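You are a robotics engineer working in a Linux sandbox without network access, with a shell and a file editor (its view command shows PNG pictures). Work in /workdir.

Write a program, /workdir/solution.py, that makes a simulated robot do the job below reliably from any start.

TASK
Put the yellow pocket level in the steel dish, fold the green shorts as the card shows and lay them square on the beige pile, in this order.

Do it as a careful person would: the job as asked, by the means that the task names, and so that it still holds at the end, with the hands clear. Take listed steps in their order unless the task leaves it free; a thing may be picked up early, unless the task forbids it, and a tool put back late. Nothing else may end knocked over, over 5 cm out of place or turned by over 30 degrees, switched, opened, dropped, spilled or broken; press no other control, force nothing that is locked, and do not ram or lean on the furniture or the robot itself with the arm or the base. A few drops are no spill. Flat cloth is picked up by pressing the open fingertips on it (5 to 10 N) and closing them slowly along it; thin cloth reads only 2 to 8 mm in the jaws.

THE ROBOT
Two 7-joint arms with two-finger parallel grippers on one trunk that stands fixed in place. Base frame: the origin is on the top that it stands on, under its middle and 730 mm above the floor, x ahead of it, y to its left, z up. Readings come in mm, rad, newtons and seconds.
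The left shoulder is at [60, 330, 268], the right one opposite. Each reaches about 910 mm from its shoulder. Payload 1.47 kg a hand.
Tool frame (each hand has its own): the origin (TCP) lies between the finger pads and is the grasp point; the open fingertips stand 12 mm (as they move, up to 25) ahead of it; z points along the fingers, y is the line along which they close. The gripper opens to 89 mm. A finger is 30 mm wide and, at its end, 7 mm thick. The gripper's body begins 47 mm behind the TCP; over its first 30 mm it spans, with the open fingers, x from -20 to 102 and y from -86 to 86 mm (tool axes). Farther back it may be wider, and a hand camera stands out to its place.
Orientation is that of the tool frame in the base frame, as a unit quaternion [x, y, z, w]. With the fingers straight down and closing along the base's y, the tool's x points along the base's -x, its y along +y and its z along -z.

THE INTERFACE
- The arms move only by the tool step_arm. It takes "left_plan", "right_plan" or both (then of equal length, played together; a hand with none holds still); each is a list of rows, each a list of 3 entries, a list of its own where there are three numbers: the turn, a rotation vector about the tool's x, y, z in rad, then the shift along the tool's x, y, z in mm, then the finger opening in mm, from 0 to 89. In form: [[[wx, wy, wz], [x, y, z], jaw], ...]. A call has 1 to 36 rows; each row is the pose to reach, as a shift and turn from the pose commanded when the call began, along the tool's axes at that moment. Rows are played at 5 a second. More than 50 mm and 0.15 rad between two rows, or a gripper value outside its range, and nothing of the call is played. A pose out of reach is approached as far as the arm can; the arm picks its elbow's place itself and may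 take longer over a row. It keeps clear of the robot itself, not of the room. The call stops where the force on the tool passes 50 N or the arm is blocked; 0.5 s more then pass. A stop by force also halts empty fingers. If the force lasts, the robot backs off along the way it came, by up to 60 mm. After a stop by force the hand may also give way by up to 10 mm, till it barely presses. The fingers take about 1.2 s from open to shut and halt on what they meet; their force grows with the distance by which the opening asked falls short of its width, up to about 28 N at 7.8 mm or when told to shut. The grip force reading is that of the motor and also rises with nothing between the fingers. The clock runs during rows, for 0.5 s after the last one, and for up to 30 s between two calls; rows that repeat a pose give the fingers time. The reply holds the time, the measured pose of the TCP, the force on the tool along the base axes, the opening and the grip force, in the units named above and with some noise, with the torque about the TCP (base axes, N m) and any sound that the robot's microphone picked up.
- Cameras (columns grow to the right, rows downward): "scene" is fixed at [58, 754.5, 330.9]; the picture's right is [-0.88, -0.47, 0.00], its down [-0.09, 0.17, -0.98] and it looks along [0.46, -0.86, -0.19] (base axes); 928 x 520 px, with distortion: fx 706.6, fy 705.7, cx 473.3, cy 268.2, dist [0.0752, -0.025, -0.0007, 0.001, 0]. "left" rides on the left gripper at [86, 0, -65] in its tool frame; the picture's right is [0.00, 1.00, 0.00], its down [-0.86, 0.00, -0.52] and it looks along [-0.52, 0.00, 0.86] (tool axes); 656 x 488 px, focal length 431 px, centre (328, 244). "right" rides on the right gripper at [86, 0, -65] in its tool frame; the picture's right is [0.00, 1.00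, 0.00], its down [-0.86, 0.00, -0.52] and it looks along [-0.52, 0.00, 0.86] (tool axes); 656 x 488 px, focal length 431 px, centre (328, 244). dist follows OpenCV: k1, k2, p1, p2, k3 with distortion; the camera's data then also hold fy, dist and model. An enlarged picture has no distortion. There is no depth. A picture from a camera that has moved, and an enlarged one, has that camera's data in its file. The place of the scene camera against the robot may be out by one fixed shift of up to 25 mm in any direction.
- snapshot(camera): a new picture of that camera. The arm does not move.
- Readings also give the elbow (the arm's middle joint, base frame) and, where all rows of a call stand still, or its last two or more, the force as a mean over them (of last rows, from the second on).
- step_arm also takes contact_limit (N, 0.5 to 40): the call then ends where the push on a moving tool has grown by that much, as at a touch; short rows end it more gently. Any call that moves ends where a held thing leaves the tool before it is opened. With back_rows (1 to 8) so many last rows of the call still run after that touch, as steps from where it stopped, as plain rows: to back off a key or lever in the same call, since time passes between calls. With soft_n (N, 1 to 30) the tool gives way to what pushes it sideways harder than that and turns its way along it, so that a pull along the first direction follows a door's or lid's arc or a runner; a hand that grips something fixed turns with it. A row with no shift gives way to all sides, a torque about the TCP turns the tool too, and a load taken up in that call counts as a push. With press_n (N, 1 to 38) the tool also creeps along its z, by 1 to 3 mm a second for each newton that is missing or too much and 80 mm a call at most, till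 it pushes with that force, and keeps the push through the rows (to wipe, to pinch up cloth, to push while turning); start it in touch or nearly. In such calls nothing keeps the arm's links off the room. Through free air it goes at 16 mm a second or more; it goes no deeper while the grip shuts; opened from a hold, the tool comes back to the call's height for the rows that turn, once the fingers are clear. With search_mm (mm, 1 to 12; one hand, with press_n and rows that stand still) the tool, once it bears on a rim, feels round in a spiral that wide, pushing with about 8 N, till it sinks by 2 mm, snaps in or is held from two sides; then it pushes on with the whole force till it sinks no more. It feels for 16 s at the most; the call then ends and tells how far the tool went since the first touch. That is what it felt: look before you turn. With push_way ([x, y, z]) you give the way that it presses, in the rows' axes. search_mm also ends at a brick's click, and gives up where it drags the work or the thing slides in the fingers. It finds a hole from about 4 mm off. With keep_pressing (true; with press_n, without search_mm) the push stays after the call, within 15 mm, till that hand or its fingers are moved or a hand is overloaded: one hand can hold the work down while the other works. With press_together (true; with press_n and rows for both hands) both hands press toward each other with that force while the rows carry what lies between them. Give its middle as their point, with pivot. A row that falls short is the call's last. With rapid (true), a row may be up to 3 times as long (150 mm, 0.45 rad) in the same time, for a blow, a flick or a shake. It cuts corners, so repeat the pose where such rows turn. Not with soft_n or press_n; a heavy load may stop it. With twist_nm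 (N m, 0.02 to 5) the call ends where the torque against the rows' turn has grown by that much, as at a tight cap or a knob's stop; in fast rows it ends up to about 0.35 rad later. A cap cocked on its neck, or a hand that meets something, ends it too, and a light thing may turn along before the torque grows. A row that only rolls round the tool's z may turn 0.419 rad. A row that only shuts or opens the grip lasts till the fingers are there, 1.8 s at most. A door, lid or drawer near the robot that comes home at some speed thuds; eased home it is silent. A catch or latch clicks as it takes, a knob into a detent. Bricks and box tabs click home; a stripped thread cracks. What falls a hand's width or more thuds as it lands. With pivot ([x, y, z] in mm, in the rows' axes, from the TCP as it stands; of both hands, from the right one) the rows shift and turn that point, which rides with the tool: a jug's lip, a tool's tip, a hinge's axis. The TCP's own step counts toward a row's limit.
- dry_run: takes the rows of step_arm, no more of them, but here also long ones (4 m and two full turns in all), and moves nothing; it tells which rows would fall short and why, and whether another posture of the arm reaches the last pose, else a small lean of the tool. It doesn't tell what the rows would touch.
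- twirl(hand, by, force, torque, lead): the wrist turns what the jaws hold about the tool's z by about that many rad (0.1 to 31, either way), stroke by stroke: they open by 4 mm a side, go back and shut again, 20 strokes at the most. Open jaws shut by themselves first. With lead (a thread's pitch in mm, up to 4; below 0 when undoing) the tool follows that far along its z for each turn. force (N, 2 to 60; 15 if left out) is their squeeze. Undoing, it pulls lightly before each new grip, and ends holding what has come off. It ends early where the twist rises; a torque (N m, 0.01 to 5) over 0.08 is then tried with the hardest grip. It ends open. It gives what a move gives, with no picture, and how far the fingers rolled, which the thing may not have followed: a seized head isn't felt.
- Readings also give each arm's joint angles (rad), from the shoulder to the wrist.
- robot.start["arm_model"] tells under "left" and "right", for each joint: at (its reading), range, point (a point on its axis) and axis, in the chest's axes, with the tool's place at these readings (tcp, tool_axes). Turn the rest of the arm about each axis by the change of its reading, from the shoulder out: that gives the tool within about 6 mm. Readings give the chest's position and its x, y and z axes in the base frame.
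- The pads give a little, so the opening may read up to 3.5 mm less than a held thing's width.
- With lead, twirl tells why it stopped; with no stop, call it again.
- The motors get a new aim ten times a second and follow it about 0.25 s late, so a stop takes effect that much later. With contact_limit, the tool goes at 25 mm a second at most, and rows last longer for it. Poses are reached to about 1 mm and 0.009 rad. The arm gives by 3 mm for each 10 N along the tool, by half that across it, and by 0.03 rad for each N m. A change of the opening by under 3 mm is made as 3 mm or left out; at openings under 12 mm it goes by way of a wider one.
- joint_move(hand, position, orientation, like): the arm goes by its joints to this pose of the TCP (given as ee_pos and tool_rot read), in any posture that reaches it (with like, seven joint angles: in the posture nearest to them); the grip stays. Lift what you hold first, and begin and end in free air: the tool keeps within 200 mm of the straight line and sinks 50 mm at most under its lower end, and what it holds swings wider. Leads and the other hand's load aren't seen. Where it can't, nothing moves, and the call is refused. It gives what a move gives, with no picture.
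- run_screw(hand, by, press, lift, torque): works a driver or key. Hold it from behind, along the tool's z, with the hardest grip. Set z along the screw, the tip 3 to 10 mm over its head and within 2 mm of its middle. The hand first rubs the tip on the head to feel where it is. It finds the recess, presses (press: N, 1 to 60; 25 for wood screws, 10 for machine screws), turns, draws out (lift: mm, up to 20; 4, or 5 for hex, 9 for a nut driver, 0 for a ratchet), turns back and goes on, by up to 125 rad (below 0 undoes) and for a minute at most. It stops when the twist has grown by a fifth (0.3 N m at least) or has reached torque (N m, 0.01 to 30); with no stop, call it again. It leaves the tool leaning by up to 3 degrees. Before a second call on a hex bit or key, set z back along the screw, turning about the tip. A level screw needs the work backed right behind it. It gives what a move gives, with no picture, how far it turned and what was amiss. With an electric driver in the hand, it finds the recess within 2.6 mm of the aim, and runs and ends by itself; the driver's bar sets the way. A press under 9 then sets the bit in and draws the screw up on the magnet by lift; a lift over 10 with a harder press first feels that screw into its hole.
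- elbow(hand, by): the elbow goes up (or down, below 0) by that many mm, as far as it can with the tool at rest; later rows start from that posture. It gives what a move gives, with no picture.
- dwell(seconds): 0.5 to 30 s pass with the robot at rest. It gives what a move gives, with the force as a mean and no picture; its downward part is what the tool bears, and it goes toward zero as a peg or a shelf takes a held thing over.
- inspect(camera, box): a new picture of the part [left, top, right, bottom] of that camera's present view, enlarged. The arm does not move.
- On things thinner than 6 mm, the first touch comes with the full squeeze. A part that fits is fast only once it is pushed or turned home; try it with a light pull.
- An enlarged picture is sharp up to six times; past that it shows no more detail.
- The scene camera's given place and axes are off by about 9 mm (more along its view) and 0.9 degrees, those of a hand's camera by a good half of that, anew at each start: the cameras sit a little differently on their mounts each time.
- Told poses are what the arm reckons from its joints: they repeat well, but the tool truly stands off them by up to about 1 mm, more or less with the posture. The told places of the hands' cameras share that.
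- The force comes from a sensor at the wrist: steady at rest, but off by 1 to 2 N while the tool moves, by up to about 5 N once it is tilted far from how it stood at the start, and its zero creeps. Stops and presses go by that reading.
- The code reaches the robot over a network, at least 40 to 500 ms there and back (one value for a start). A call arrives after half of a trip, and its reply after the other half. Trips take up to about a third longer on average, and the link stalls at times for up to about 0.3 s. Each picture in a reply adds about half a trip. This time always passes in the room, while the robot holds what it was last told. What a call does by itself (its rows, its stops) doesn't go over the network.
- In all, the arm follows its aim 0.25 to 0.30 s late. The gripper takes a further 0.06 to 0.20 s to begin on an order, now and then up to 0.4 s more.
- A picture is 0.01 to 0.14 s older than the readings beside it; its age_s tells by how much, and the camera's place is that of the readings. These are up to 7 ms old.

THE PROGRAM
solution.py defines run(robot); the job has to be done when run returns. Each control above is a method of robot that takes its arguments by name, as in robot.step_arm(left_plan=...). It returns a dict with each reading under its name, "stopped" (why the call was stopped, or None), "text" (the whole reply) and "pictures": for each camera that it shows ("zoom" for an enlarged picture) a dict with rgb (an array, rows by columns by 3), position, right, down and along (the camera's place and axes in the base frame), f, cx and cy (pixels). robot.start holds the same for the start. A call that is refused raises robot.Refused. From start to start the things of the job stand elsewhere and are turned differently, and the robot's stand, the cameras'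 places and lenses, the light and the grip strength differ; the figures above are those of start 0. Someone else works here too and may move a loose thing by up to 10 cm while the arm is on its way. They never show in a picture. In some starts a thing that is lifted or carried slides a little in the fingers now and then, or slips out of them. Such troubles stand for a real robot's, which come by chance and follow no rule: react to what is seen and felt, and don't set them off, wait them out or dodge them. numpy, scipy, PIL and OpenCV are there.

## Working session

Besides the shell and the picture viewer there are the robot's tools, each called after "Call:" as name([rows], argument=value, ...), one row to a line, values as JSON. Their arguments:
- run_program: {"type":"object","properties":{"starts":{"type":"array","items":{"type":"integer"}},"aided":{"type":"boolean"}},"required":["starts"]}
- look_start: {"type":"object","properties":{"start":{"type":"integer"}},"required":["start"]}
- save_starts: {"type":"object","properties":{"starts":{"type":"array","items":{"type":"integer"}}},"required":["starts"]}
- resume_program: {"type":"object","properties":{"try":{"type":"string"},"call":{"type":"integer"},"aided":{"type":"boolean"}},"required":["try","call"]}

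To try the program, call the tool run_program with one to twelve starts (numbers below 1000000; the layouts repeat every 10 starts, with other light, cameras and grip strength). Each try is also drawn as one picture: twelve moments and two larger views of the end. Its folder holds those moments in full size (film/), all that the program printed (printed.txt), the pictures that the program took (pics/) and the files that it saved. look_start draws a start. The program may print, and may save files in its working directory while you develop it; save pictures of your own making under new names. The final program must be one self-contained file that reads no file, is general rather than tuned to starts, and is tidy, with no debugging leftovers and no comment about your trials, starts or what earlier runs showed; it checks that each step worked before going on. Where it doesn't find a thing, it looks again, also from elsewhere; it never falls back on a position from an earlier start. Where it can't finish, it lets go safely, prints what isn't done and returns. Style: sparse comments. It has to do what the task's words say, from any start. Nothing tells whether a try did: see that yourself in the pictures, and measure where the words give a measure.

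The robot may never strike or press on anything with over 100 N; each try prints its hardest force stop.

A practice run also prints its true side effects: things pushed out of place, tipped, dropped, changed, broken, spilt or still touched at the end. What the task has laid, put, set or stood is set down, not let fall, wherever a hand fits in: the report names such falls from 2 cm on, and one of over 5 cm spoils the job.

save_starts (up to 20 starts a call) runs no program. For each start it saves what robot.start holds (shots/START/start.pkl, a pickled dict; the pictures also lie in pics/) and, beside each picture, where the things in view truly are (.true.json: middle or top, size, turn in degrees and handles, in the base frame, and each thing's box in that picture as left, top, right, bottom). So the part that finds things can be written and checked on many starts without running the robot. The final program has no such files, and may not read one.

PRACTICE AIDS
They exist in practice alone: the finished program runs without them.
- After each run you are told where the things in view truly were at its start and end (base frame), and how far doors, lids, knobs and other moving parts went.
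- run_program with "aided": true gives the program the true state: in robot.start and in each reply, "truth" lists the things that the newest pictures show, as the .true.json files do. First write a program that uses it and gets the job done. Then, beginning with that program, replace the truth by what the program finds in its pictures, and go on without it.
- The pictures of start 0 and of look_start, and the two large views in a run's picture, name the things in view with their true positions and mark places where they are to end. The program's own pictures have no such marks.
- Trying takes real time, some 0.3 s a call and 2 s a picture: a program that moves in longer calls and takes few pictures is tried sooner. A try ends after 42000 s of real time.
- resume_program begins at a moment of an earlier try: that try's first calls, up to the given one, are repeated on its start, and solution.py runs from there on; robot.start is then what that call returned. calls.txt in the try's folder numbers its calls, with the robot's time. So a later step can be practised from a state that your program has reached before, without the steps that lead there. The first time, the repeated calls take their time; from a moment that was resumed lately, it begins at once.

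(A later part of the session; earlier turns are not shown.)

View /workdir/tmp/c.png

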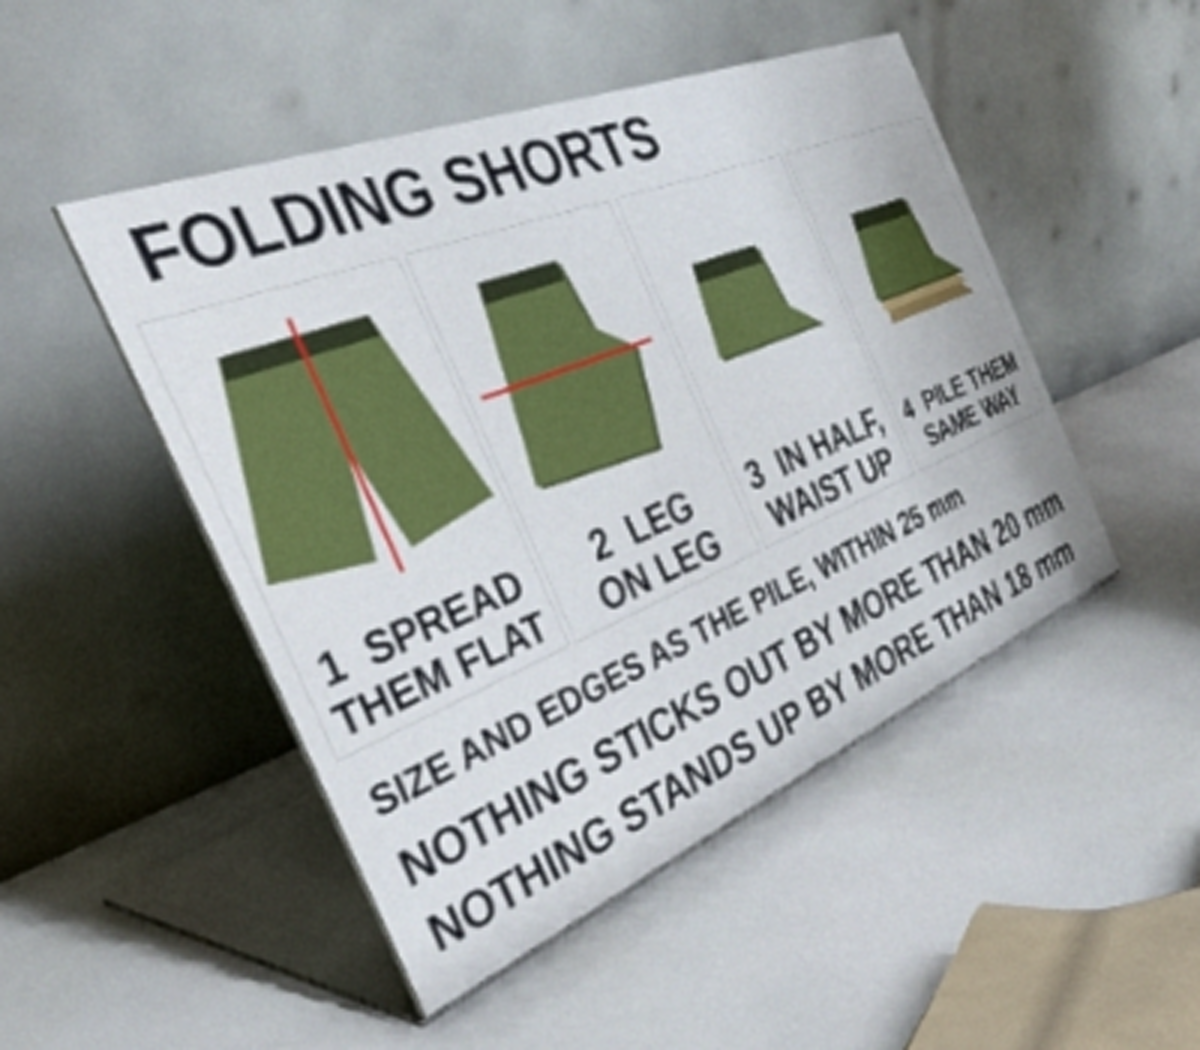

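```bash
mkdir -p /workdir/dev && cd /workdir/dev && cat > base0.py <<'EOF'
import time, pickle
import cv2
import numpy as np
from scipy.spatial.transform import Rotation as Rot, Slerp

np.set_printoptions(precision=1, suppress=True, linewidth=200)
HANDS = ("left", "right")
DOWN = np.diag([-1.0, 1.0, -1.0])


def rz(deg):
    return Rot.from_euler("z", deg, degrees=True).as_matrix()


def ry(deg):
    return Rot.from_euler("y", deg, degrees=True).as_matrix()


def rx(deg):
    return Rot.from_euler("x", deg, degrees=True).as_matrix()


def tool(yaw=0.0, pitch=0.0, roll=0.0):
    return rz(yaw) @ ry(pitch) @ rx(roll) @ DOWN


class Arms:
    def __init__(self, robot):
        self.robot = robot
        self.last = robot.start
        self.jaw = {h: float(np.clip(self.last[h + "_finger_gap"], 0, 89)) for h in HANDS}
        for h in HANDS:
            if self.jaw[h] < 12: self.jaw[h] = 0
            if self.jaw[h] > 87: self.jaw[h] = 89

    def pos(self, h):
        return np.array(self.last[h + "_ee_pos"], float)

    def rot(self, h):
        return Rot.from_quat(self.last[h + "_tool_rot"]).as_matrix()

    def gap(self, h):
        return self.last[h + "_finger_gap"]

    def force(self, h):
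        return np.array(self.last[h + "_force"], float)

    def rows(self, h, poses):
        p0, R0 = self.pos(h), self.rot(h)
        return [[Rot.from_matrix(R0.T @ R).as_rotvec().tolist(), (R0.T @ (p - p0)).tolist(), float(j)] for p, R, j in poses]

    def play(self, plans, **kw):
        n = max(len(v) for v in plans.values())
        plans = {h: list(v) + [v[-1]] * (n - len(v)) for h, v in plans.items()}
        for i in range(0, n, 36):
            self.last = self.robot.step_arm(**{h + "_plan": self.rows(h, v[i:i + 36]) for h, v in plans.items()}, **kw)
            for h, v in plans.items():
                self.jaw[h] = v[i:i + 36][-1][2]
            if self.last["stopped"]:
                print("   stopped:", self.last["stopped"])
                break
        return self.last

    def path(self, ways, step=45.0, turn=0.13, hold=0):
        """ways: hand -> list of (position, rotation, jaw); None keeps."""
        cur = {h: (self.pos(h), self.rot(h), self.jaw[h]) for h in ways}
        out = {h: [] for h in ways}
        for k in range(max(len(w) for w in ways.values())):
            nxt = {}
            for h, w in ways.items():
                g = w[k] if k < len(w) else (None, None, None)
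                g = tuple(g) + (None,) * (3 - len(g))
                nxt[h] = tuple(c if v is None else np.array(v, float) for c, v in zip(cur[h], g))
            rv = {h: Rot.from_matrix(cur[h][1].T @ nxt[h][1]).as_rotvec() for h in ways}
            n = max(1, *(int(np.ceil(max(np.linalg.norm(nxt[h][0] - cur[h][0]) / step, np.linalg.norm(rv[h]) / turn))) for h in ways))
            for h in ways:
                for t in np.arange(1, n + 1) / n:
                    out[h].append((cur[h][0] + t * (nxt[h][0] - cur[h][0]), cur[h][1] @ Rot.from_rotvec(t * rv[h]).as_matrix(), float(cur[h][2] + t * (nxt[h][2] - cur[h][2]))))
            cur = nxt
        for h in ways:
            out[h] += [out[h][-1]] * hold
        return out

    def go(self, ways, step=45.0, turn=0.13, hold=0, **kw):
        return self.play(self.path(ways, step, turn, hold), **kw)

    def to(self, h, p=None, R=None, jaw=None, **kw):
        return self.go({h: [(p, R, jaw)]}, **kw)

    def show(self, tag=""):
        print(tag, "t=%.1f" % self.last["time_s"], *["| %s %s gap %.1f F %s" % (h[0], self.pos(h), self.gap(h), self.force(h)) for h in HANDS])


def shorts_truth(r):
    for t in r.get("truth") or []:
        if "green" in t["name"]:
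            return t
EOF
cat > e1.py <<'EOF'

def run(robot):
    A = Arms(robot)
    print(robot.start.get("truth"))
    t0=time.time()
    r = A.go({"left": [([330, 300, 560], tool(0, 31))], "right": [([330, -300, 560], tool(0, 31))]}, hold=1)
    print(r["text"]); print(r.keys(), r["pictures"].keys(), time.time()-t0)
    for c in ("left", "right", "scene"):
        r = robot.snapshot(camera=c)
    print(r["text"]); print(r.keys(), r["pictures"].keys(), time.time()-t0)
    A.go({"left": [([300, 500, 450], tool(0, 31))]}, hold=1); A.show()
    r = robot.snapshot(camera="left")
    A.go({"right": [([300, 100, 400], tool(0, 31))]}, hold=1); A.show()
    r = robot.snapshot(camera="right")
    print(r.get("truth"))
    A.go({"right": [([400, 100, 600], tool(0, 40))]}, hold=1); A.show()
    r = robot.snapshot(camera="right")
    print(A.last["text"])
EOF
cat base0.py e1.py > ../solution.py
```

```text
(no output)
```

Call:
run_program(starts=[9], aided=true)

```text
start 9: the program ran to its end; ended at 11 s after 10 calls; force stops 0; side effects: none; picture: runs/002_start9/film.png
truly, at the start (base frame, mm): yellow pocket level middle [61.0, -172.0, 16.0], turned 145.0 degrees; steel dish top [313.0, -265.0, 4.0], turned -80.0 degrees; green work shorts middle [316.0, 119.0, 27.0], its own corners (two of the hem, then the upper outer ends) [[280.0, 135.0, 1.0], [277.0, 29.0, 1.0], [454.0, 106.0, 2.0], [337.0, 194.0, 1.0]], the middle of its top edge [381.0, 239.0, 1.0], 24% lying open; steel dish middle [313.0, -265.0, 10.0], turned -80.0 degrees; folding card middle [616.0, 419.0, 130.0], turned -86.0 degrees
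truly, at the end (base frame, mm): yellow pocket level middle [61.0, -172.0, 16.0], turned 145.0 degrees; steel dish top [313.0, -265.0, 4.0], turned -80.0 degrees; green work shorts middle [316.0, 119.0, 27.0], its own corners (two of the hem, then the upper outer ends) [[280.0, 135.0, 1.0], [277.0, 29.0, 1.0], [454.0, 106.0, 2.0], [337.0, 194.0, 1.0]], the middle of its top edge [381.0, 239.0, 1.0], 24% lying open; folded beige shorts middle [306.0, 510.0, 24.0], turned -81.0 degrees; folded beige shorts middle [291.0, 500.0, 8.0], turned -83.0 degrees
force', 'right_torque', 'right_finger_gap', 'right_finger_force', 'right_joint angles', 'right_elbow', "left joints allow a turn about the tool's z of", "right joints allow a turn about the tool's z of", 'chest position', 'chest axes', 'truth', 'pictures']) dict_keys([]) 7.073930501937866
taken
dict_keys(['stopped', 'text', 'taken', 'truth', 'pictures']) dict_keys(['scene']) 11.919308185577393
 t=6.2 | l [300.5 500.  449.6] gap 88.8 F [-0.1  0.1 -0.9] | r [ 330.2 -299.4  559.9] gap 88.8 F [ 0.1  0.2 -0.2]
 t=9.2 | l [300.9 499.3 449.5] gap 88.8 F [ 0.3  0.1 -0.4] | r [304.2  56.7 417.1] gap 88.8 F [0.3 0.1 0.2]
[{'name': 'yellow pocket level', 'centre': [61.0, -172.0, 16.0], 'size': [80.0, 18.0, 31.0], 'yaw': 145.0, 'tilt': 0, 'foot_top_z': [0.0, 31.0]}, {'name': 'steel dish', 'top': [313.0, -265.0, 4.0], 'size': [94.0, 124.0], 'yaw': -80.0}, {'name': 'green work shorts', 'centre': [316.0, 119.0, 27.0], 'corners': [[481.0, 108.0, 4.0], [371.0, 261.0, 2.0], [177.0, 146.0, 65.0], [328.0, -25.0, 11.0]], 'top_z': 97.0, 'own_corners': [[280.0, 135.0, 1.0], [277.0, 29.0, 1.0], [454.0, 106.0, 2.0], [337.0, 194.0, 1.0]], 'lies_open': 0.24, 'neck': [381.0, 239.0, 1.0]}, {'name': 'folded beige shorts', 'centre': [306.0, 510.0, 24.0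], 'size': [317.0, 278.0, 16.0], 'yaw': -81.0, 'tilt': 0, 'foot_top_z': [16.0, 32.0]}, {'name': 'folded beige shorts', 'centre': [291.0, 500.0, 8.0], 'size': [317.0, 278.0, 16.0], 'yaw': -83.0, 'tilt': 0, 'foot_top_z': [-3.0, 18.0]}]
 t=10.3 | l [300.9 499.4 449.6] gap 88.8 F [ 0.3  0.  -0.4] | r [305.   56.8 417.7] gap 88.8 F [0.2 0.2 0.1]
time_s: 10.3
left_ee_pos: [300.9, 499.4, 449.6]
left_tool_rot: [0.005, 0.963, 0.0, -0.268]
left_force: [0.3, 0.0, -0.4]
left_torque: [-0.01, 0.06, 0.01]
left_finger_gap: 88.8
left_finger_force: 0.0
left_joint angles: [1.552, -0.902, -0.972, 1.424, -0.597, 2.641, -2.69]
left_elbow: [99.0, 541.9, 473.1]
right_ee_pos: [305.0, 56.8, 417.7]
right_tool_rot: [0.002, 0.963, 0.001, -0.268]
right_force: [0.2, 0.2, 0.1]
right_torque: [-0.02, 0.02, 0.01]
right_finger_gap: 88.8
right_finger_force: 0.0
right_joint angles: [3.068, -0.757, -1.557, 1.164, -0.237, 2.005, -1.709]
right_elbow: [264.0, -292.0, 481.0]
right hand out of reach, approached as far as the arm can: row 1 (row 1: joint 1 at its end (1 is at the shoulder); short by 40.0 mm and 0.035 rad)
right joints allow a turn about the tool's z of: [4.887, -1.396]
chest position: [-0.1, 0.1, 268.0]
chest axes: [[1.0, 0.0, 0.0], [0.0, 1.0, 0.0], [0.0, 0.0, 1.0]]
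```

```bash
cd /workdir/runs/002_start9; ls -R .; cat calls.txt; head -60 printed.txt | cut -c1-400
```

```text
.:
calls.txt
film
film.png
pics
printed.txt
solution.py

./film:
00_0s.png
01_0s.png
02_4s.png
03_4s.png
04_4s.png
05_4s.png
06_9s.png
07_9s.png
08_9s.png
09_9s.png
10_11s.png
11_11s.png

./pics:
000_left.json
000_left.png
000_right.json
000_right.png
000_scene.json
000_scene.png
002_left.json
002_left.png
003_right.json
003_right.png
004_scene.json
004_scene.png
006_left.json
006_left.png
009_right.json
009_right.png
011_right.json
011_right.png
1 3.5 s step_arm
2 3.6 s snapshot
3 3.8 s snapshot
4 4.0 s snapshot
5 6.2 s step_arm
6 6.3 s snapshot
7 9.2 s step_arm
8 9.3 s snapshot
9 10.3 s step_arm
10 10.4 s snapshot
[{'name': 'yellow pocket level', 'centre': [61.0, -172.0, 16.0], 'size': [80.0, 18.0, 31.0], 'yaw': 145.0, 'tilt': 0, 'foot_top_z': [0.0, 31.0]}, {'name': 'steel dish', 'top': [313.0, -265.0, 4.0], 'size': [94.0, 124.0], 'yaw': -80.0}, {'name': 'green work shorts', 'centre': [316.0, 119.0, 27.0], 'corners': [[481.0, 108.0, 4.0], [371.0, 261.0, 2.0], [177.0, 146.0, 65.0], [328.0, -25.0, 11.0]], 'to
time_s: 3.5
left_ee_pos: [330.0, 300.6, 560.0]
left_tool_rot: [-0.003, 0.964, 0.0, -0.266]
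left_force: [0.2, 0.3, -0.6]
left_torque: [-0.04, 0.07, 0.02]
left_finger_gap: 88.8
left_finger_force: 0.0
left_joint angles: [2.323, -0.464, -1.534, 0.784, -0.14, 2.74, -2.374]
left_elbow: [187.1, 388.9, 531.0]
right_ee_pos: [330.3, -299.3, 560.0]
right_tool_rot: [-0.001, 0.964, 0.001, -0.266]
right_force: [-0.1, 0.3, 0.0]
right_torque: [-0.04, -0.01, 0.02]
right_finger_gap: 88.8
right_finger_force: 0.1
right_joint angles: [2.327, -0.396, -1.665, 0.789, -0.103, 2.73, -2.491]
right_elbow: [179.0, -380.0, 535.9]
left joints allow a turn about the tool's z of: [0.524, -5.76]
right joints allow a turn about the tool's z of: [5.76, -0.349]
chest position: [-0.1, 0.1, 268.0]
chest axes: [[1.0, 0.0001, 0.0], [-0.0001, 1.0, 0.0], [0.0, 0.0, 1.0]]
dict_keys(['stopped', 'text', 'time_s', 'left_ee_pos', 'left_tool_rot', 'left_force', 'left_torque', 'left_finger_gap', 'left_finger_force', 'left_joint angles', 'left_elbow', 'right_ee_pos', 'right_tool_rot', 'right_force', 'right_torque', 'right_finger_gap', 'right_finger_force', 'right_joint angles', 'right_elbow', "left joints allow a turn about the tool's z of", "right joints allow a turn abo
taken
dict_keys(['stopped', 'text', 'taken', 'truth', 'pictures']) dict_keys(['scene']) 11.919308185577393
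 t=6.2 | l [300.5 500.  449.6] gap 88.8 F [-0.1  0.1 -0.9] | r [ 330.2 -299.4  559.9] gap 88.8 F [ 0.1  0.2 -0.2]
 t=9.2 | l [300.9 499.3 449.5] gap 88.8 F [ 0.3  0.1 -0.4] | r [304.2  56.7 417.1] gap 88.8 F [0.3 0.1 0.2]
[{'name': 'yellow pocket level', 'centre': [61.0, -172.0, 16.0], 'size': [80.0, 18.0, 31.0], 'yaw': 145.0, 'tilt': 0, 'foot_top_z': [0.0, 31.0]}, {'name': 'steel dish', 'top': [313.0, -265.0, 4.0], 'size': [94.0, 124.0], 'yaw': -80.0}, {'name': 'green work shorts', 'centre': [316.0, 119.0, 27.0], 'corners': [[481.0, 108.0, 4.0], [371.0, 261.0, 2.0], [177.0, 146.0, 65.0], [328.0, -25.0, 11.0]], 'to
 t=10.3 | l [300.9 499.4 449.6] gap 88.8 F [ 0.3  0.  -0.4] | r [305.   56.8 417.7] gap 88.8 F [0.2 0.2 0.1]
time_s: 10.3
left_ee_pos: [300.9, 499.4, 449.6]
left_tool_rot: [0.005, 0.963, 0.0, -0.268]
left_force: [0.3, 0.0, -0.4]
left_torque: [-0.01, 0.06, 0.01]
left_finger_gap: 88.8
left_finger_force: 0.0
left_joint angles: [1.552, -0.902, -0.972, 1.424, -0.597, 2.641, -2.69]
left_elbow: [99.0, 541.9, 473.1]
right_ee_pos: [305.0, 56.8, 417.7]
right_tool_rot: [0.002, 0.963, 0.001, -0.268]
right_force: [0.2, 0.2, 0.1]
right_torque: [-0.02, 0.02, 0.01]
right_finger_gap: 88.8
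right_finger_force: 0.0
right_joint angles: [3.068, -0.757, -1.557, 1.164, -0.237, 2.005, -1.709]
right_elbow: [264.0, -292.0, 481.0]
right hand out of reach, approached as far as the arm can: row 1 (row 1: joint 1 at its end (1 is at the shoulder); short by 40.0 mm and 0.035 rad)
right joints allow a turn about the tool's z of: [4.887, -1.396]
chest position: [-0.1, 0.1, 268.0]
chest axes: [[1.0, 0.0, 0.0], [0.0, 1.0, 0.0], [0.0, 0.0, 1.0]]
```

View /workdir/runs/002_start9/film.png

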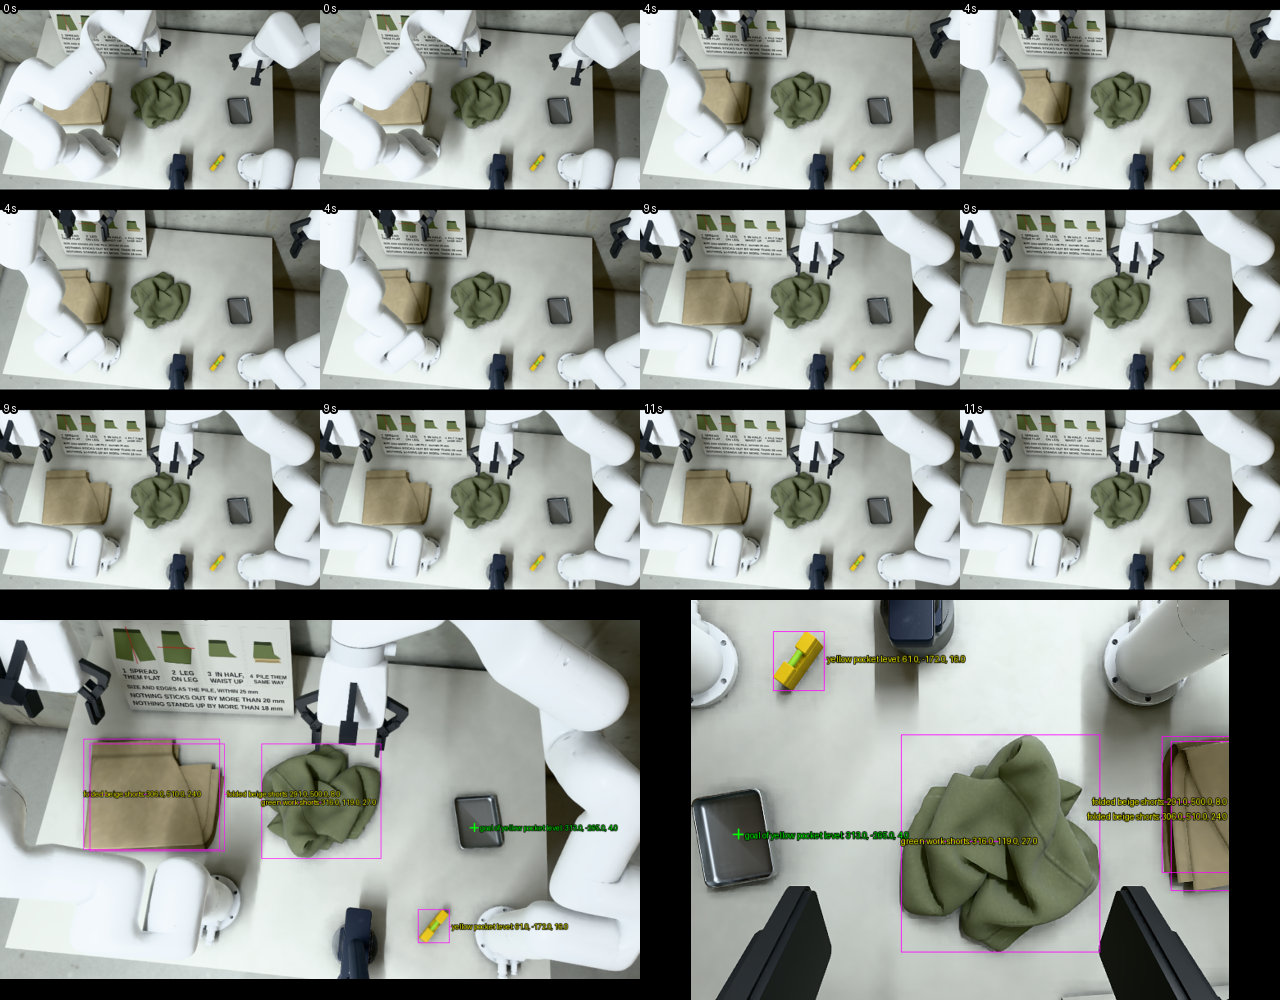

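```bash
cd /workdir/runs/002_start9/pics; python3 -c "
import cv2,numpy as np
a=[cv2.imread(n+'.png') for n in ['002_left','003_right','006_left','009_right']]
cv2.imwrite('/workdir/tmp/a.png',np.vstack([np.hstack(a[:2]),np.hstack(a[2:])]))"
```

```text
(no output)
```

View /workdir/tmp/a.png

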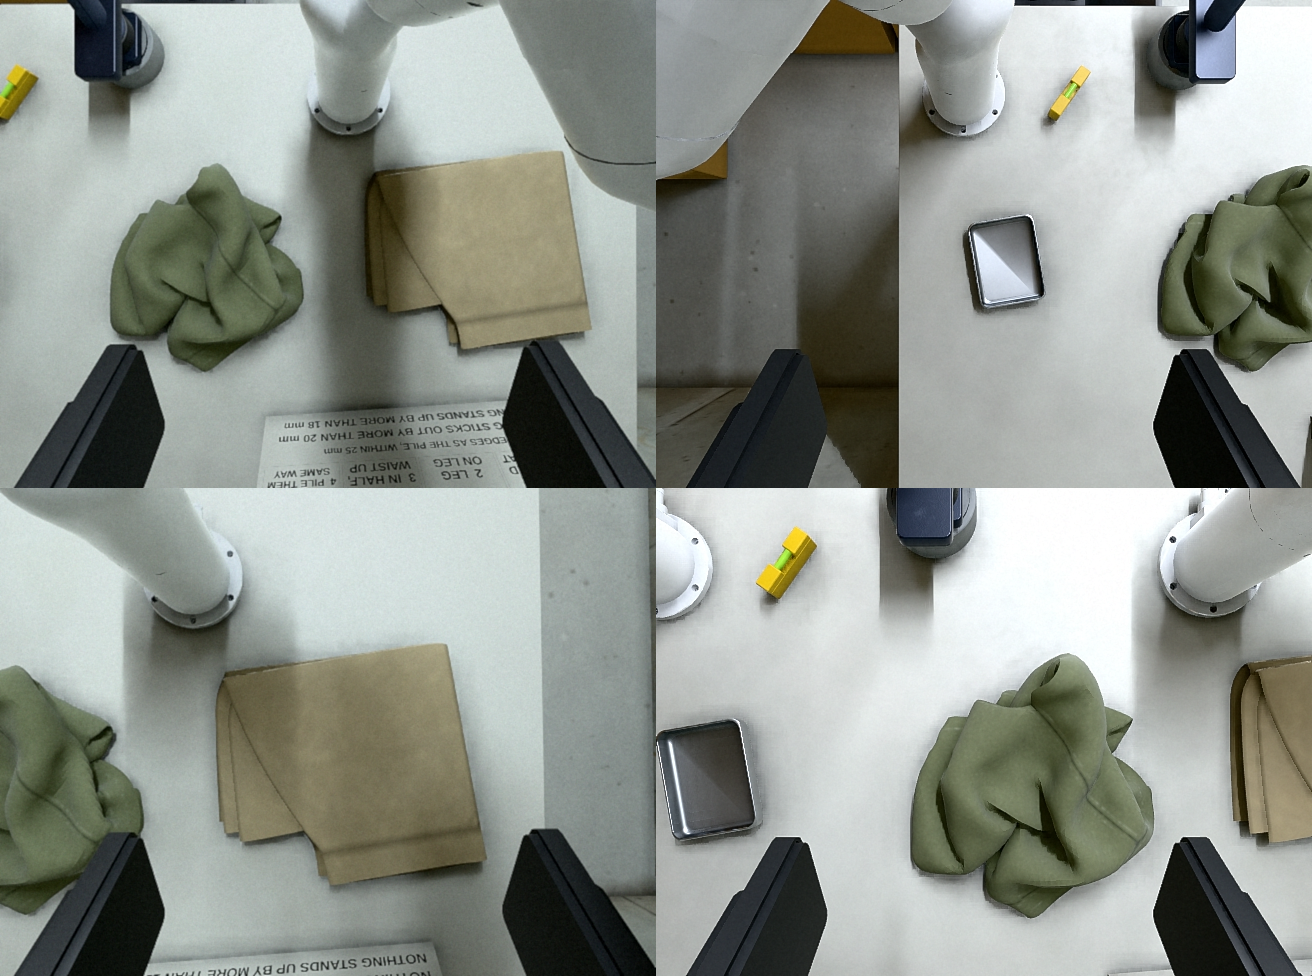

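```bash
cd /workdir/dev && cat > base0.py <<'EOF'
import time, pickle
import cv2
import numpy as np
from scipy.optimize import least_squares
from scipy.spatial.transform import Rotation as Rot

np.set_printoptions(precision=1, suppress=True, linewidth=200)
HANDS = ("left", "right")
OTHER = {"left": "right", "right": "left"}
SIDE = {"left": 1.0, "right": -1.0}
CAMERA_AT = np.array([86.0, 0.0, -65.0])
CAMERA_TILT = 31.15


def turn(axis, deg):
    return Rot.from_euler(axis, deg, degrees=True).as_matrix()


def tool(heading, tilt=0.0, roll=0.0):
    """Fingers down with the camera on the `heading` side; `tilt` swings the fingertips toward that side."""
    return turn("z", heading) @ np.diag([1.0, -1.0, -1.0]) @ turn("y", tilt) @ turn("x", roll)


def wrap(deg):
    return (deg + 180.0) % 360.0 - 180.0


def unit(v):
    v = np.asarray(v, float)
    return v / (np.linalg.norm(v) + 1e-12)


def angle(v):
    return float(np.degrees(np.arctan2(v[1], v[0])))


def way(deg):
    return np.array([np.cos(np.radians(deg)), np.sin(np.radians(deg))])


def at(xy, z):
    return np.array([xy[0], xy[1], z], float)


class Chain:
    def __init__(self, start, hand):
        m = start["arm_model"][hand]
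        chest = np.array(start["chest position"], float)
        self.side = SIDE[hand]
        self.q0 = np.array(m["at"])
        self.range = np.array(m["range"])
        self.points = np.array(m["point"]) + chest
        self.axes = np.array([unit(a) for a in m["axis"]])
        self.tcp = np.array(m["tcp"]) + chest
        self.frame = Rot.from_matrix(np.array(m["tool_axes"]).T).as_matrix()
        self.shoulder = self.points[0]

    def forward(self, q):
        R, t = np.eye(3), np.zeros(3)
        turns = Rot.from_rotvec(self.axes * (q - self.q0)[:, None]).as_matrix()
        for Rj, p in zip(turns, self.points):
            t = t + R @ (p - Rj @ p)
            R = R @ Rj
        return R @ self.tcp + t, R @ self.frame

    def bearing(self, p):
        return angle(np.asarray(p)[:2] - self.shoulder[:2])

    def posture(self, p, R):
        """An elbow-up posture for a pose, and by how many mm it misses."""
        bearing = self.bearing(p - 200 * R[:, 2])
        level = Rot.align_vectors([[0, 0, -1.0]], [R[:, 2]])[0].as_matrix() @ R
        spin = wrap(angle(level[:, 0]) - bearing)
        rest = np.array([-self.side * np.radians(bearing), 0.0, 0.0, 1.2, 0.0, 1.2, self.side * np.radians(spin)])
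        lo, hi = self.range[:, 0] + 0.06, self.range[:, 1] - 0.06
        rest = np.clip(rest, lo + 0.01, hi - 0.01)
        pull = np.array([0.5, 0.02, 1.0, 0.02, 0.1, 0.02, 0.05])

        def miss(q):
            tp, tR = self.forward(q)
            return np.r_[tp - p, 300 * Rot.from_matrix(tR.T @ R).as_rotvec(), pull * (q - rest)]

        fit = least_squares(miss, rest, bounds=(lo, hi), max_nfev=60)
        return fit.x, float(np.linalg.norm(fit.fun[:6]))


class View:
    def __init__(self, pic):
        self.rgb = np.asarray(pic["rgb"])
        self.pos = np.array(pic["position"], float)
        self.R = np.array([pic["right"], pic["down"], pic["along"]], float)
        self.f, self.c = float(pic["f"]), np.array([pic["cx"], pic["cy"]], float) - 0.5

    def pixel(self, pts):
        q = (np.asarray(pts, float) - self.pos) @ self.R.T
        return q[..., :2] / np.maximum(q[..., 2:], 1e-3) * self.f + self.c

    def ray(self, px):
        d = (np.asarray(px, float) - self.c) / self.f
        return np.concatenate([d, np.ones_like(d[..., :1])], -1) @ self.R

    def on_level(self, px, z=0.0):
        d = self.ray(px)
        return self.pos + d * (z - self.pos[2]) / d[..., 2:]


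class Arms:
    def __init__(self, robot):
        self.robot = robot
        self.last = robot.start
        self.chain = {h: Chain(robot.start if "arm_model" in robot.start else MODEL, h) for h in HANDS}
        self.jaw = {h: float(np.clip(self.last[h + "_finger_gap"], 0, 89)) for h in HANDS}
        for h in HANDS:
            if self.jaw[h] < 12: self.jaw[h] = 0
            if self.jaw[h] > 87: self.jaw[h] = 89

    def pos(self, h):
        return np.array(self.last[h + "_ee_pos"], float)

    def rot(self, h):
        return Rot.from_quat(self.last[h + "_tool_rot"]).as_matrix()

    def gap(self, h):
        return self.last[h + "_finger_gap"]

    def force(self, h):
        return np.array(self.last[h + "_force"], float)

    def rows(self, h, poses):
        p0, R0 = self.pos(h), self.rot(h)
        return [[Rot.from_matrix(R0.T @ R).as_rotvec().tolist(), (R0.T @ (p - p0)).tolist(), float(j)] for p, R, j in poses]

    def play(self, plans, **kw):
        n = max(len(v) for v in plans.values())
        plans = {h: list(v) + [v[-1]] * (n - len(v)) for h, v in plans.items()}
        for i in range(0, n, 36):
            self.last = self.robot.step_arm(**{h + "_plan": self.rows(h, v[i:i + 36]) for h, v in plans.items()}, **kw)
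            for h, v in plans.items():
                self.jaw[h] = v[i:i + 36][-1][2]
            for l in self.last["text"].split("\n"):
                if "reach" in l or "sound" in l: print("   !!", l)
            if self.last["stopped"]:
                print("   stopped:", self.last["stopped"])
                break
        return self.last

    def path(self, ways, step=45.0, swing=0.13, hold=0):
        """ways: hand -> list of (position, rotation, jaw); None keeps."""
        cur = {h: (self.pos(h), self.rot(h), self.jaw[h]) for h in ways}
        out = {h: [] for h in ways}
        for k in range(max(len(w) for w in ways.values())):
            nxt = {}
            for h, w in ways.items():
                g = w[k] if k < len(w) else (None, None, None)
                g = tuple(g) + (None,) * (3 - len(g))
                nxt[h] = tuple(c if v is None else np.array(v, float) for c, v in zip(cur[h], g))
            rv = {h: Rot.from_matrix(cur[h][1].T @ nxt[h][1]).as_rotvec() for h in ways}
            n = max(1, *(int(np.ceil(max(np.linalg.norm(nxt[h][0] - cur[h][0]) / step, np.linalg.norm(rv[h]) / swing))) for h in ways))
            for h in ways:
                for t in np.arange(1, n + 1) / n:
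                    out[h].append((cur[h][0] + t * (nxt[h][0] - cur[h][0]), cur[h][1] @ Rot.from_rotvec(t * rv[h]).as_matrix(), float(cur[h][2] + t * (nxt[h][2] - cur[h][2]))))
            cur = nxt
        for h in ways:
            out[h] += [out[h][-1]] * hold
        return out

    def go(self, ways, step=45.0, swing=0.13, hold=0, **kw):
        return self.play(self.path(ways, step, swing, hold), **kw)

    def to(self, h, p=None, R=None, jaw=None, **kw):
        return self.go({h: [(p, R, jaw)]}, **kw)

    def jump(self, h, p, R):
        p = np.array(p, float)
        q, miss = self.chain[h].posture(p, R)
        if miss > 3: print("   jump miss", miss)
        try:
            self.last = self.robot.joint_move(hand=h, position=p.tolist(), orientation=Rot.from_matrix(R).as_quat().tolist(), like=q.tolist())
        except self.robot.Refused as e:
            print("   refused", e)
            return False
        return True

    def look(self, cam):
        r = self.robot.snapshot(camera=cam)
        self.truth = r.get("truth")
        return View(r["pictures"][cam])

    def aim(self, eye, target, up=(0, 0, 1.0)):
        """Tool pose that puts the hand camera at eye, looking at target, on the `up` side of the hand."""
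        along = unit(np.array(target, float) - eye)
        top = unit(np.array(up, float) - along * (along @ np.array(up, float)))
        R = np.array([top, np.cross(along, top), along]).T @ turn("y", CAMERA_TILT)
        return np.array(eye, float) - R @ CAMERA_AT, R

    def show(self, tag=""):
        print(tag, "t=%.1f real=%.0f" % (self.last["time_s"], time.time() - T0), *["| %s %s gap %.1f F %s" % (h[0], self.pos(h), self.gap(h), self.force(h)) for h in HANDS])

    def joints(self):
        print("   q", self.last["left_joint angles"], self.last["right_joint angles"])


def thing(truth, name):
    for t in truth or []:
        if name in t["name"]:
            return t

T0 = time.time()
EOF
python3 - <<'EOF'
import pickle
d=pickle.load(open('/workdir/shots/0/start.pkl','rb'))
open('/workdir/dev/model.py','w').write("MODEL = "+repr({'arm_model':d['arm_model'],'chest position':d['chest position']})+"\n")
exec(open('/workdir/dev/base0.py').read())
for h in HANDS:
    c=Chain(d,h)
    for p,R in [([330,0,300],tool(0)),([400,100,700],tool(0,31)),([350,0,650],tool(0,0)),([350,0,800],tool(0,60)),([200,0,10],tool(90,0))]:
        t=time.time();q,m=c.posture(np.array(p,float),R);print(h,p,np.round(q,2).tolist(),m,time.time()-t)
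print(Chain(d,'right').forward(np.array([3.068, -0.757, -1.557, 1.164, -0.237, 2.005, -1.709])))
EOF
cat > e2.py <<'EOF'

def run(robot):
    A = Arms(robot)
    g = thing(robot.start["truth"], "green")
    c = np.array(g["centre"])
    A.jump("right", [300, -350, 400], tool(0, 0)); A.show(); A.joints()
    A.jump("left", *A.aim(at(c, 380), at(c, 0), (1, 0, 0))); A.show(); A.joints()
    A.look("left")
    for d in (0, 90, -90, 180):
        e = at(c[:2] + way(d) * 220, 200)
        if d == 0: A.jump("left", *A.aim(e+[-40,-40,120], at(c, 20), (1, 0, 0)))
        elif d == 90: A.jump("left", *A.aim(e, at(c, 20), (0, 1, 0.2)))
        elif d == -90: A.jump("left", *A.aim(e, at(c, 20), (0, -1, 0.2)))
        else: A.jump("left", *A.aim(e+[60,0,60], at(c, 20), (0, -1, 0)))
        A.show(); A.joints()
        A.look("left")
    A.jump("left", at(c, 200), tool(0)); A.show(); A.joints()
    A.to("left", at(c, 30), jaw=70); A.show()
    A.to("left", jaw=0, hold=1); A.show("shut")
    A.to("left", at(c, 620), hold=2); A.show("up"); A.joints()
    A.jump("right", *A.aim(np.array([400, -400, 450.]), at(c, 350), (0, 0, 1))); A.show(); A.joints()
    A.look("right"); print(thing(A.truth, "green"))
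    for k in (-60, -120, 60):
        A.to("left", R=tool(k), hold=3); A.show("spin")
        A.look("right"); print(thing(A.truth, "green"))
EOF
cat base0.py model.py e2.py > ../solution.py
```

```text
left [330, 0, 300] [0.89, -0.18, 0.0, 2.03, 0.0, 1.29, 0.89] 1.946767725446697e-06 0.020501375198364258
left [400, 100, 700] [1.18, 0.23, -0.63, 0.4, -0.18, 2.08, 0.47] 6.919899094290456 0.04800820350646973
left [350, 0, 650] [0.85, 0.32, -0.0, 0.4, 0.0, 2.3, 0.85] 64.549755507702 0.03468799591064453
left [350, 0, 800] [1.79, 0.35, -1.14, 0.39, -0.37, 1.74, 0.57] 14.05412777714123 0.05011320114135742
left [200, 0, 10] [1.17, 0.14, -0.0, 2.65, 0.0, 0.35, 2.74] 4.244448307686758e-06 0.01824474334716797
right [330, 0, 300] [0.89, -0.18, -0.0, 2.03, 0.0, 1.29, 0.88] 1.94421497672432e-06 0.014296770095825195
right [400, 100, 700] [1.42, 0.45, -0.81, 0.4, -0.03, 1.85, 0.7] 70.52508148158361 0.05013871192932129
right [350, 0, 650] [0.85, 0.32, -0.0, 0.4, 0.0, 2.3, 0.85] 64.61644255077334 0.033425331115722656
right [350, 0, 800] [1.8, 0.36, -1.2, 0.39, -0.33, 1.74, 0.57] 14.048698985591317 0.05055379867553711
right [200, 0, 10] [1.17, 0.13, 0.0, 2.65, 0.0, 0.35, -0.4] 4.244830927169574e-06 0.014426708221435547
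(array([305.6,  56.6, 417.7]), array([[-0.9,  0. , -0.5],
       [ 0. ,  1. ,  0. ],
       [ 0.5,  0. , -0.9]]))
```

Call:
run_program(starts=[9], aided=true)

```text
start 9: the program ran to its end; ended at 45 s after 23 calls; force stops 0; side effects: work shorts is still touched; picture: runs/003_start9/film.png
truly, at the start (base frame, mm): yellow pocket level middle [61.0, -172.0, 16.0], turned 145.0 degrees; steel dish top [313.0, -265.0, 4.0], turned -80.0 degrees; green work shorts middle [316.0, 119.0, 27.0], its own corners (two of the hem, then the upper outer ends) [[280.0, 135.0, 1.0], [277.0, 29.0, 1.0], [454.0, 106.0, 2.0], [337.0, 194.0, 1.0]], the middle of its top edge [381.0, 239.0, 1.0], 24% lying open; steel dish middle [313.0, -265.0, 10.0], turned -80.0 degrees; folding card middle [616.0, 419.0, 130.0], turned -86.0 degrees
truly, at the end (base frame, mm): yellow pocket level middle [61.0, -172.0, 16.0], turned 145.0 degrees; steel dish top [313.0, -265.0, 4.0], turned -80.0 degrees; green work shorts middle [320.0, 113.0, 515.0], its own corners (two of the hem, then the upper outer ends) [[326.0, 127.0, 441.0], [372.0, 111.0, 293.0], [399.0, 212.0, 441.0], [324.0, 161.0, 493.0]], the middle of its top edge [299.0, 223.0, 463.0], 12% lying open; steel dish middle [313.0, -265.0, 10.0], turned -80.0 degrees
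-0.08, -0.754, -0.002, 2.169, -0.002, 1.724, -0.08]
 t=20.4 real=78 | l [316.9 117.9  33. ] gap 71.3 F [-0.3  0.   6.4] | r [ 299.8 -349.6  400.4] gap 88.8 F [ 0.1  0.2 -0.1]
shut t=23.4 real=163 | l [319.7 116.1  37. ] gap 14.4 F [ 2.2  0.5 14.3] | r [ 299.8 -349.7  400.3] gap 88.8 F [0.2 0.  0. ]
up t=27.3 real=244 | l [319.  118.3 613.3] gap 12.0 F [ 0.3  0.5 -2.8] | r [ 299.9 -349.8  400.3] gap 88.8 F [0.1 0.1 0. ]
   q [0.63, 0.131, 0.079, 0.592, -0.019, 2.419, 0.695] [-0.08, -0.754, -0.002, 2.169, -0.002, 1.723, -0.08]
 t=30.9 real=314 | l [318.8 118.5 613.4] gap 12.0 F [ 0.2  0.4 -2.8] | r [ 386.  -309.9  392.2] gap 88.8 F [-0.2  0.5 -0.5]
   q [0.63, 0.127, 0.079, 0.593, -0.017, 2.417, 0.695] [0.468, 0.414, -1.229, 2.178, 1.319, 2.7, -2.501]
{'name': 'green work shorts', 'centre': [314.0, 115.0, 521.0], 'corners': [[407.0, 186.0, 489.0], [190.0, 153.0, 589.0], [173.0, 59.0, 428.0], [428.0, 43.0, 421.0]], 'top_z': 630.0, 'own_corners': [[327.0, 116.0, 444.0], [335.0, 62.0, 296.0], [443.0, 94.0, 449.0], [360.0, 134.0, 497.0]], 'lies_open': 0.13, 'neck': [403.0, 189.0, 470.0]}
spin t=35.0 real=398 | l [319.  119.  613.2] gap 11.5 F [ 0.4  0.4 -2.6] | r [ 385.9 -309.9  392.2] gap 88.8 F [-0.3  0.3 -0.6]
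{'name': 'green work shorts', 'centre': [313.0, 121.0, 519.0], 'corners': [[420.0, 78.0, 486.0], [282.0, 248.0, 585.0], [192.0, 206.0, 425.0], [306.0, -15.0, 421.0]], 'top_z': 630.0, 'own_corners': [[320.0, 109.0, 444.0], [279.0, 73.0, 295.0], [359.0, 2.0, 446.0], [351.0, 91.0, 495.0]], 'lies_open': 0.13, 'neck': [420.0, 82.0, 466.0]}
spin t=38.2 real=458 | l [318.4 118.4 613.3] gap 11.3 F [ 0.3  0.1 -3. ] | r [ 385.9 -309.9  392.3] gap 88.8 F [-0.3  0.4 -0.4]
{'name': 'green work shorts', 'centre': [317.0, 125.0, 518.0], 'corners': [[412.0, 215.0, 582.0], [333.0, 268.0, 420.0], [192.0, 70.0, 423.0], [331.0, 10.0, 485.0]], 'top_z': 631.0, 'own_corners': [[310.0, 110.0, 444.0], [256.0, 135.0, 296.0], [233.0, 30.0, 445.0], [309.0, 77.0, 495.0]], 'lies_open': 0.13, 'neck': [335.0, 12.0, 465.0]}
spin t=44.7 real=576 | l [318.5 118.4 613. ] gap 10.8 F [-0.1  0.4 -3. ] | r [ 385.9 -309.9  392.3] gap 88.8 F [-0.2  0.3 -0.5]
{'name': 'green work shorts', 'centre': [321.0, 113.0, 515.0], 'corners': [[440.0, 176.0, 419.0], [305.0, 225.0, 483.0], [236.0, 14.0, 577.0], [314.0, -22.0, 414.0]], 'top_z': 630.0, 'own_corners': [[327.0, 127.0, 441.0], [374.0, 111.0, 293.0], [396.0, 214.0, 441.0], [324.0, 160.0, 493.0]], 'lies_open': 0.12, 'neck': [300.0, 223.0, 462.0]}
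```

```bash
cd /workdir/runs/003_start9; which gcc g++ cc clang rustc go; python3 -V; ls $(python3 -c "import numpy,os;print(os.path.dirname(os.path.dirname(numpy.__file__)))"); free -g; head -16 printed.txt; cat > /workdir/dev/mont.py <<'EOF'
import sys,cv2,numpy as np,os
def mont(files,out,cols=3,w=656):
    ims=[]
    for f in files:
        i=cv2.imread(f)
        i=cv2.resize(i,(w,int(i.shape[0]*w/i.shape[1])),interpolation=cv2.INTER_AREA)
        p=f.split('/')
        cv2.putText(i,(p[-3] if len(p)>2 else '')+' '+p[-1][:-4],(4,14),0,0.45,(0,0,255),1)
        ims.append(i)
    h=max(i.shape[0] for i in ims)
    ims=[cv2.copyMakeBorder(i,0,h-i.shape[0],0,0,0) for i in ims]
    while len(ims)%cols: ims.append(np.zeros_like(ims[0]))
    cv2.imwrite(out,np.vstack([np.hstack(ims[k:k+cols]) for k in range(0,len(ims),cols)]))
if __name__=='__main__':
    mont(sys.argv[3:],'/workdir/tmp/a.png',int(sys.argv[1]),int(sys.argv[2]))
EOF
python3 /workdir/dev/mont.py 3 656 $(ls pics/*.png | grep -v 000_)
```

```text
Python 3.13.15
OpenGL
PIL
__pycache__
absl
absl_py-2.2.2.dist-info
etils
etils-1.12.0.dist-info
fsspec
fsspec-2024.12.0.dist-info
glfw
glfw-2.10.0.dist-info
importlib_resources
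importlib_resources-6.4.4.dist-info
mujoco
mujoco-3.10.0.dist-info
mujoco.libs
numpy
numpy-2.3.5.dist-info
numpy.libs
pillow-12.3.0.dist-info
pillow.libs
pyopengl-3.1.10.dist-info
scipy
scipy-1.16.1.dist-info
scipy.libs
typing_extensions-4.15.0.dist-info
typing_extensions.py
zipp
zipp-3.21.0.dist-info
               total        used        free      shared  buff/cache   available
Mem:               3           0           3           0           0           3
Swap:              0           0           0
 t=3.5 real=9 | l [432.6 163.5 302.2] gap 88.8 F [-0.2  0.  -0.1] | r [ 299.8 -349.6  400.5] gap 88.8 F [ 0.   0.  -0.1]
   q [0.695, -0.248, -0.243, 2.079, -0.061, 1.304, -2.669] [-0.08, -0.756, 0.0, 2.169, 0.0, 1.723, -0.079]
 t=8.8 real=23 | l [275.9 119.5 280.4] gap 88.8 F [ 0.6 -0.1 -0.3] | r [ 299.8 -349.7  400.3] gap 88.8 F [ 0.1  0.  -0.1]
   q [1.121, -0.897, -0.012, 2.721, -0.557, 1.122, 1.307] [-0.08, -0.754, -0.002, 2.169, -0.002, 1.723, -0.08]
 t=10.8 real=30 | l [411.   87.3 254.8] gap 88.8 F [ 0.3  0.5 -0.4] | r [ 299.9 -349.8  400.3] gap 88.8 F [ 0.1  0.1 -0.2]
   q [0.639, -0.099, 0.023, 2.063, -0.112, 1.257, 0.696] [-0.08, -0.754, -0.002, 2.169, -0.002, 1.723, -0.08]
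 t=12.8 real=39 | l [315.3 236.7 167. ] gap 88.8 F [ 0.3  0.1 -0.1] | r [ 299.9 -349.5  400.3] gap 88.8 F [0.1 0.  0. ]
   q [0.096, -0.698, 0.01, 2.85, 0.419, 0.993, 1.445] [-0.08, -0.754, -0.002, 2.169, 0.0, 1.724, -0.08]
 t=16.1 real=49 | l [315.8   0.9 167.3] gap 88.8 F [0.  0.2 0.2] | r [ 299.8 -349.7  400.3] gap 88.8 F [ 0.   0.1 -0.2]
   q [0.998, 0.115, 0.009, 2.058, -0.188, 1.264, -0.483] [-0.08, -0.754, -0.002, 2.169, -0.002, 1.723, -0.08]
   jump miss 69.36453865671012
   refused it found no way there; nothing moved
 t=16.1 real=52 | l [315.8   0.9 167.3] gap 88.8 F [0.  0.2 0.2] | r [ 299.8 -349.7  400.3] gap 88.8 F [ 0.   0.1 -0.2]
   q [0.998, 0.115, 0.009, 2.058, -0.188, 1.264, -0.483] [-0.08, -0.754, -0.002, 2.169, -0.002, 1.723, -0.08]
 t=18.9 real=60 | l [316.  119.4 200. ] gap 88.8 F [ 0.4  0.3 -0.5] | r [ 299.9 -349.6  400.3] gap 88.8 F [ 0.2  0.1 -0.1]
   q [0.675, -0.443, 0.012, 2.55, 0.007, 1.035, 0.686] [-0.08, -0.754, -0.002, 2.169, -0.002, 1.724, -0.08]which: no gcc in (/usr/local/sbin:/usr/local/bin:/usr/sbin:/usr/bin:/sbin:/bin)
which: no g++ in (/usr/local/sbin:/usr/local/bin:/usr/sbin:/usr/bin:/sbin:/bin)
which: no cc in (/usr/local/sbin:/usr/local/bin:/usr/sbin:/usr/bin:/sbin:/bin)
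which: no clang in (/usr/local/sbin:/usr/local/bin:/usr/sbin:/usr/bin:/sbin:/bin)
which: no rustc in (/usr/local/sbin:/usr/local/bin:/usr/sbin:/usr/bin:/sbin:/bin)
which: no go in (/usr/local/sbin:/usr/local/bin:/usr/sbin:/usr/bin:/sbin:/bin)
```

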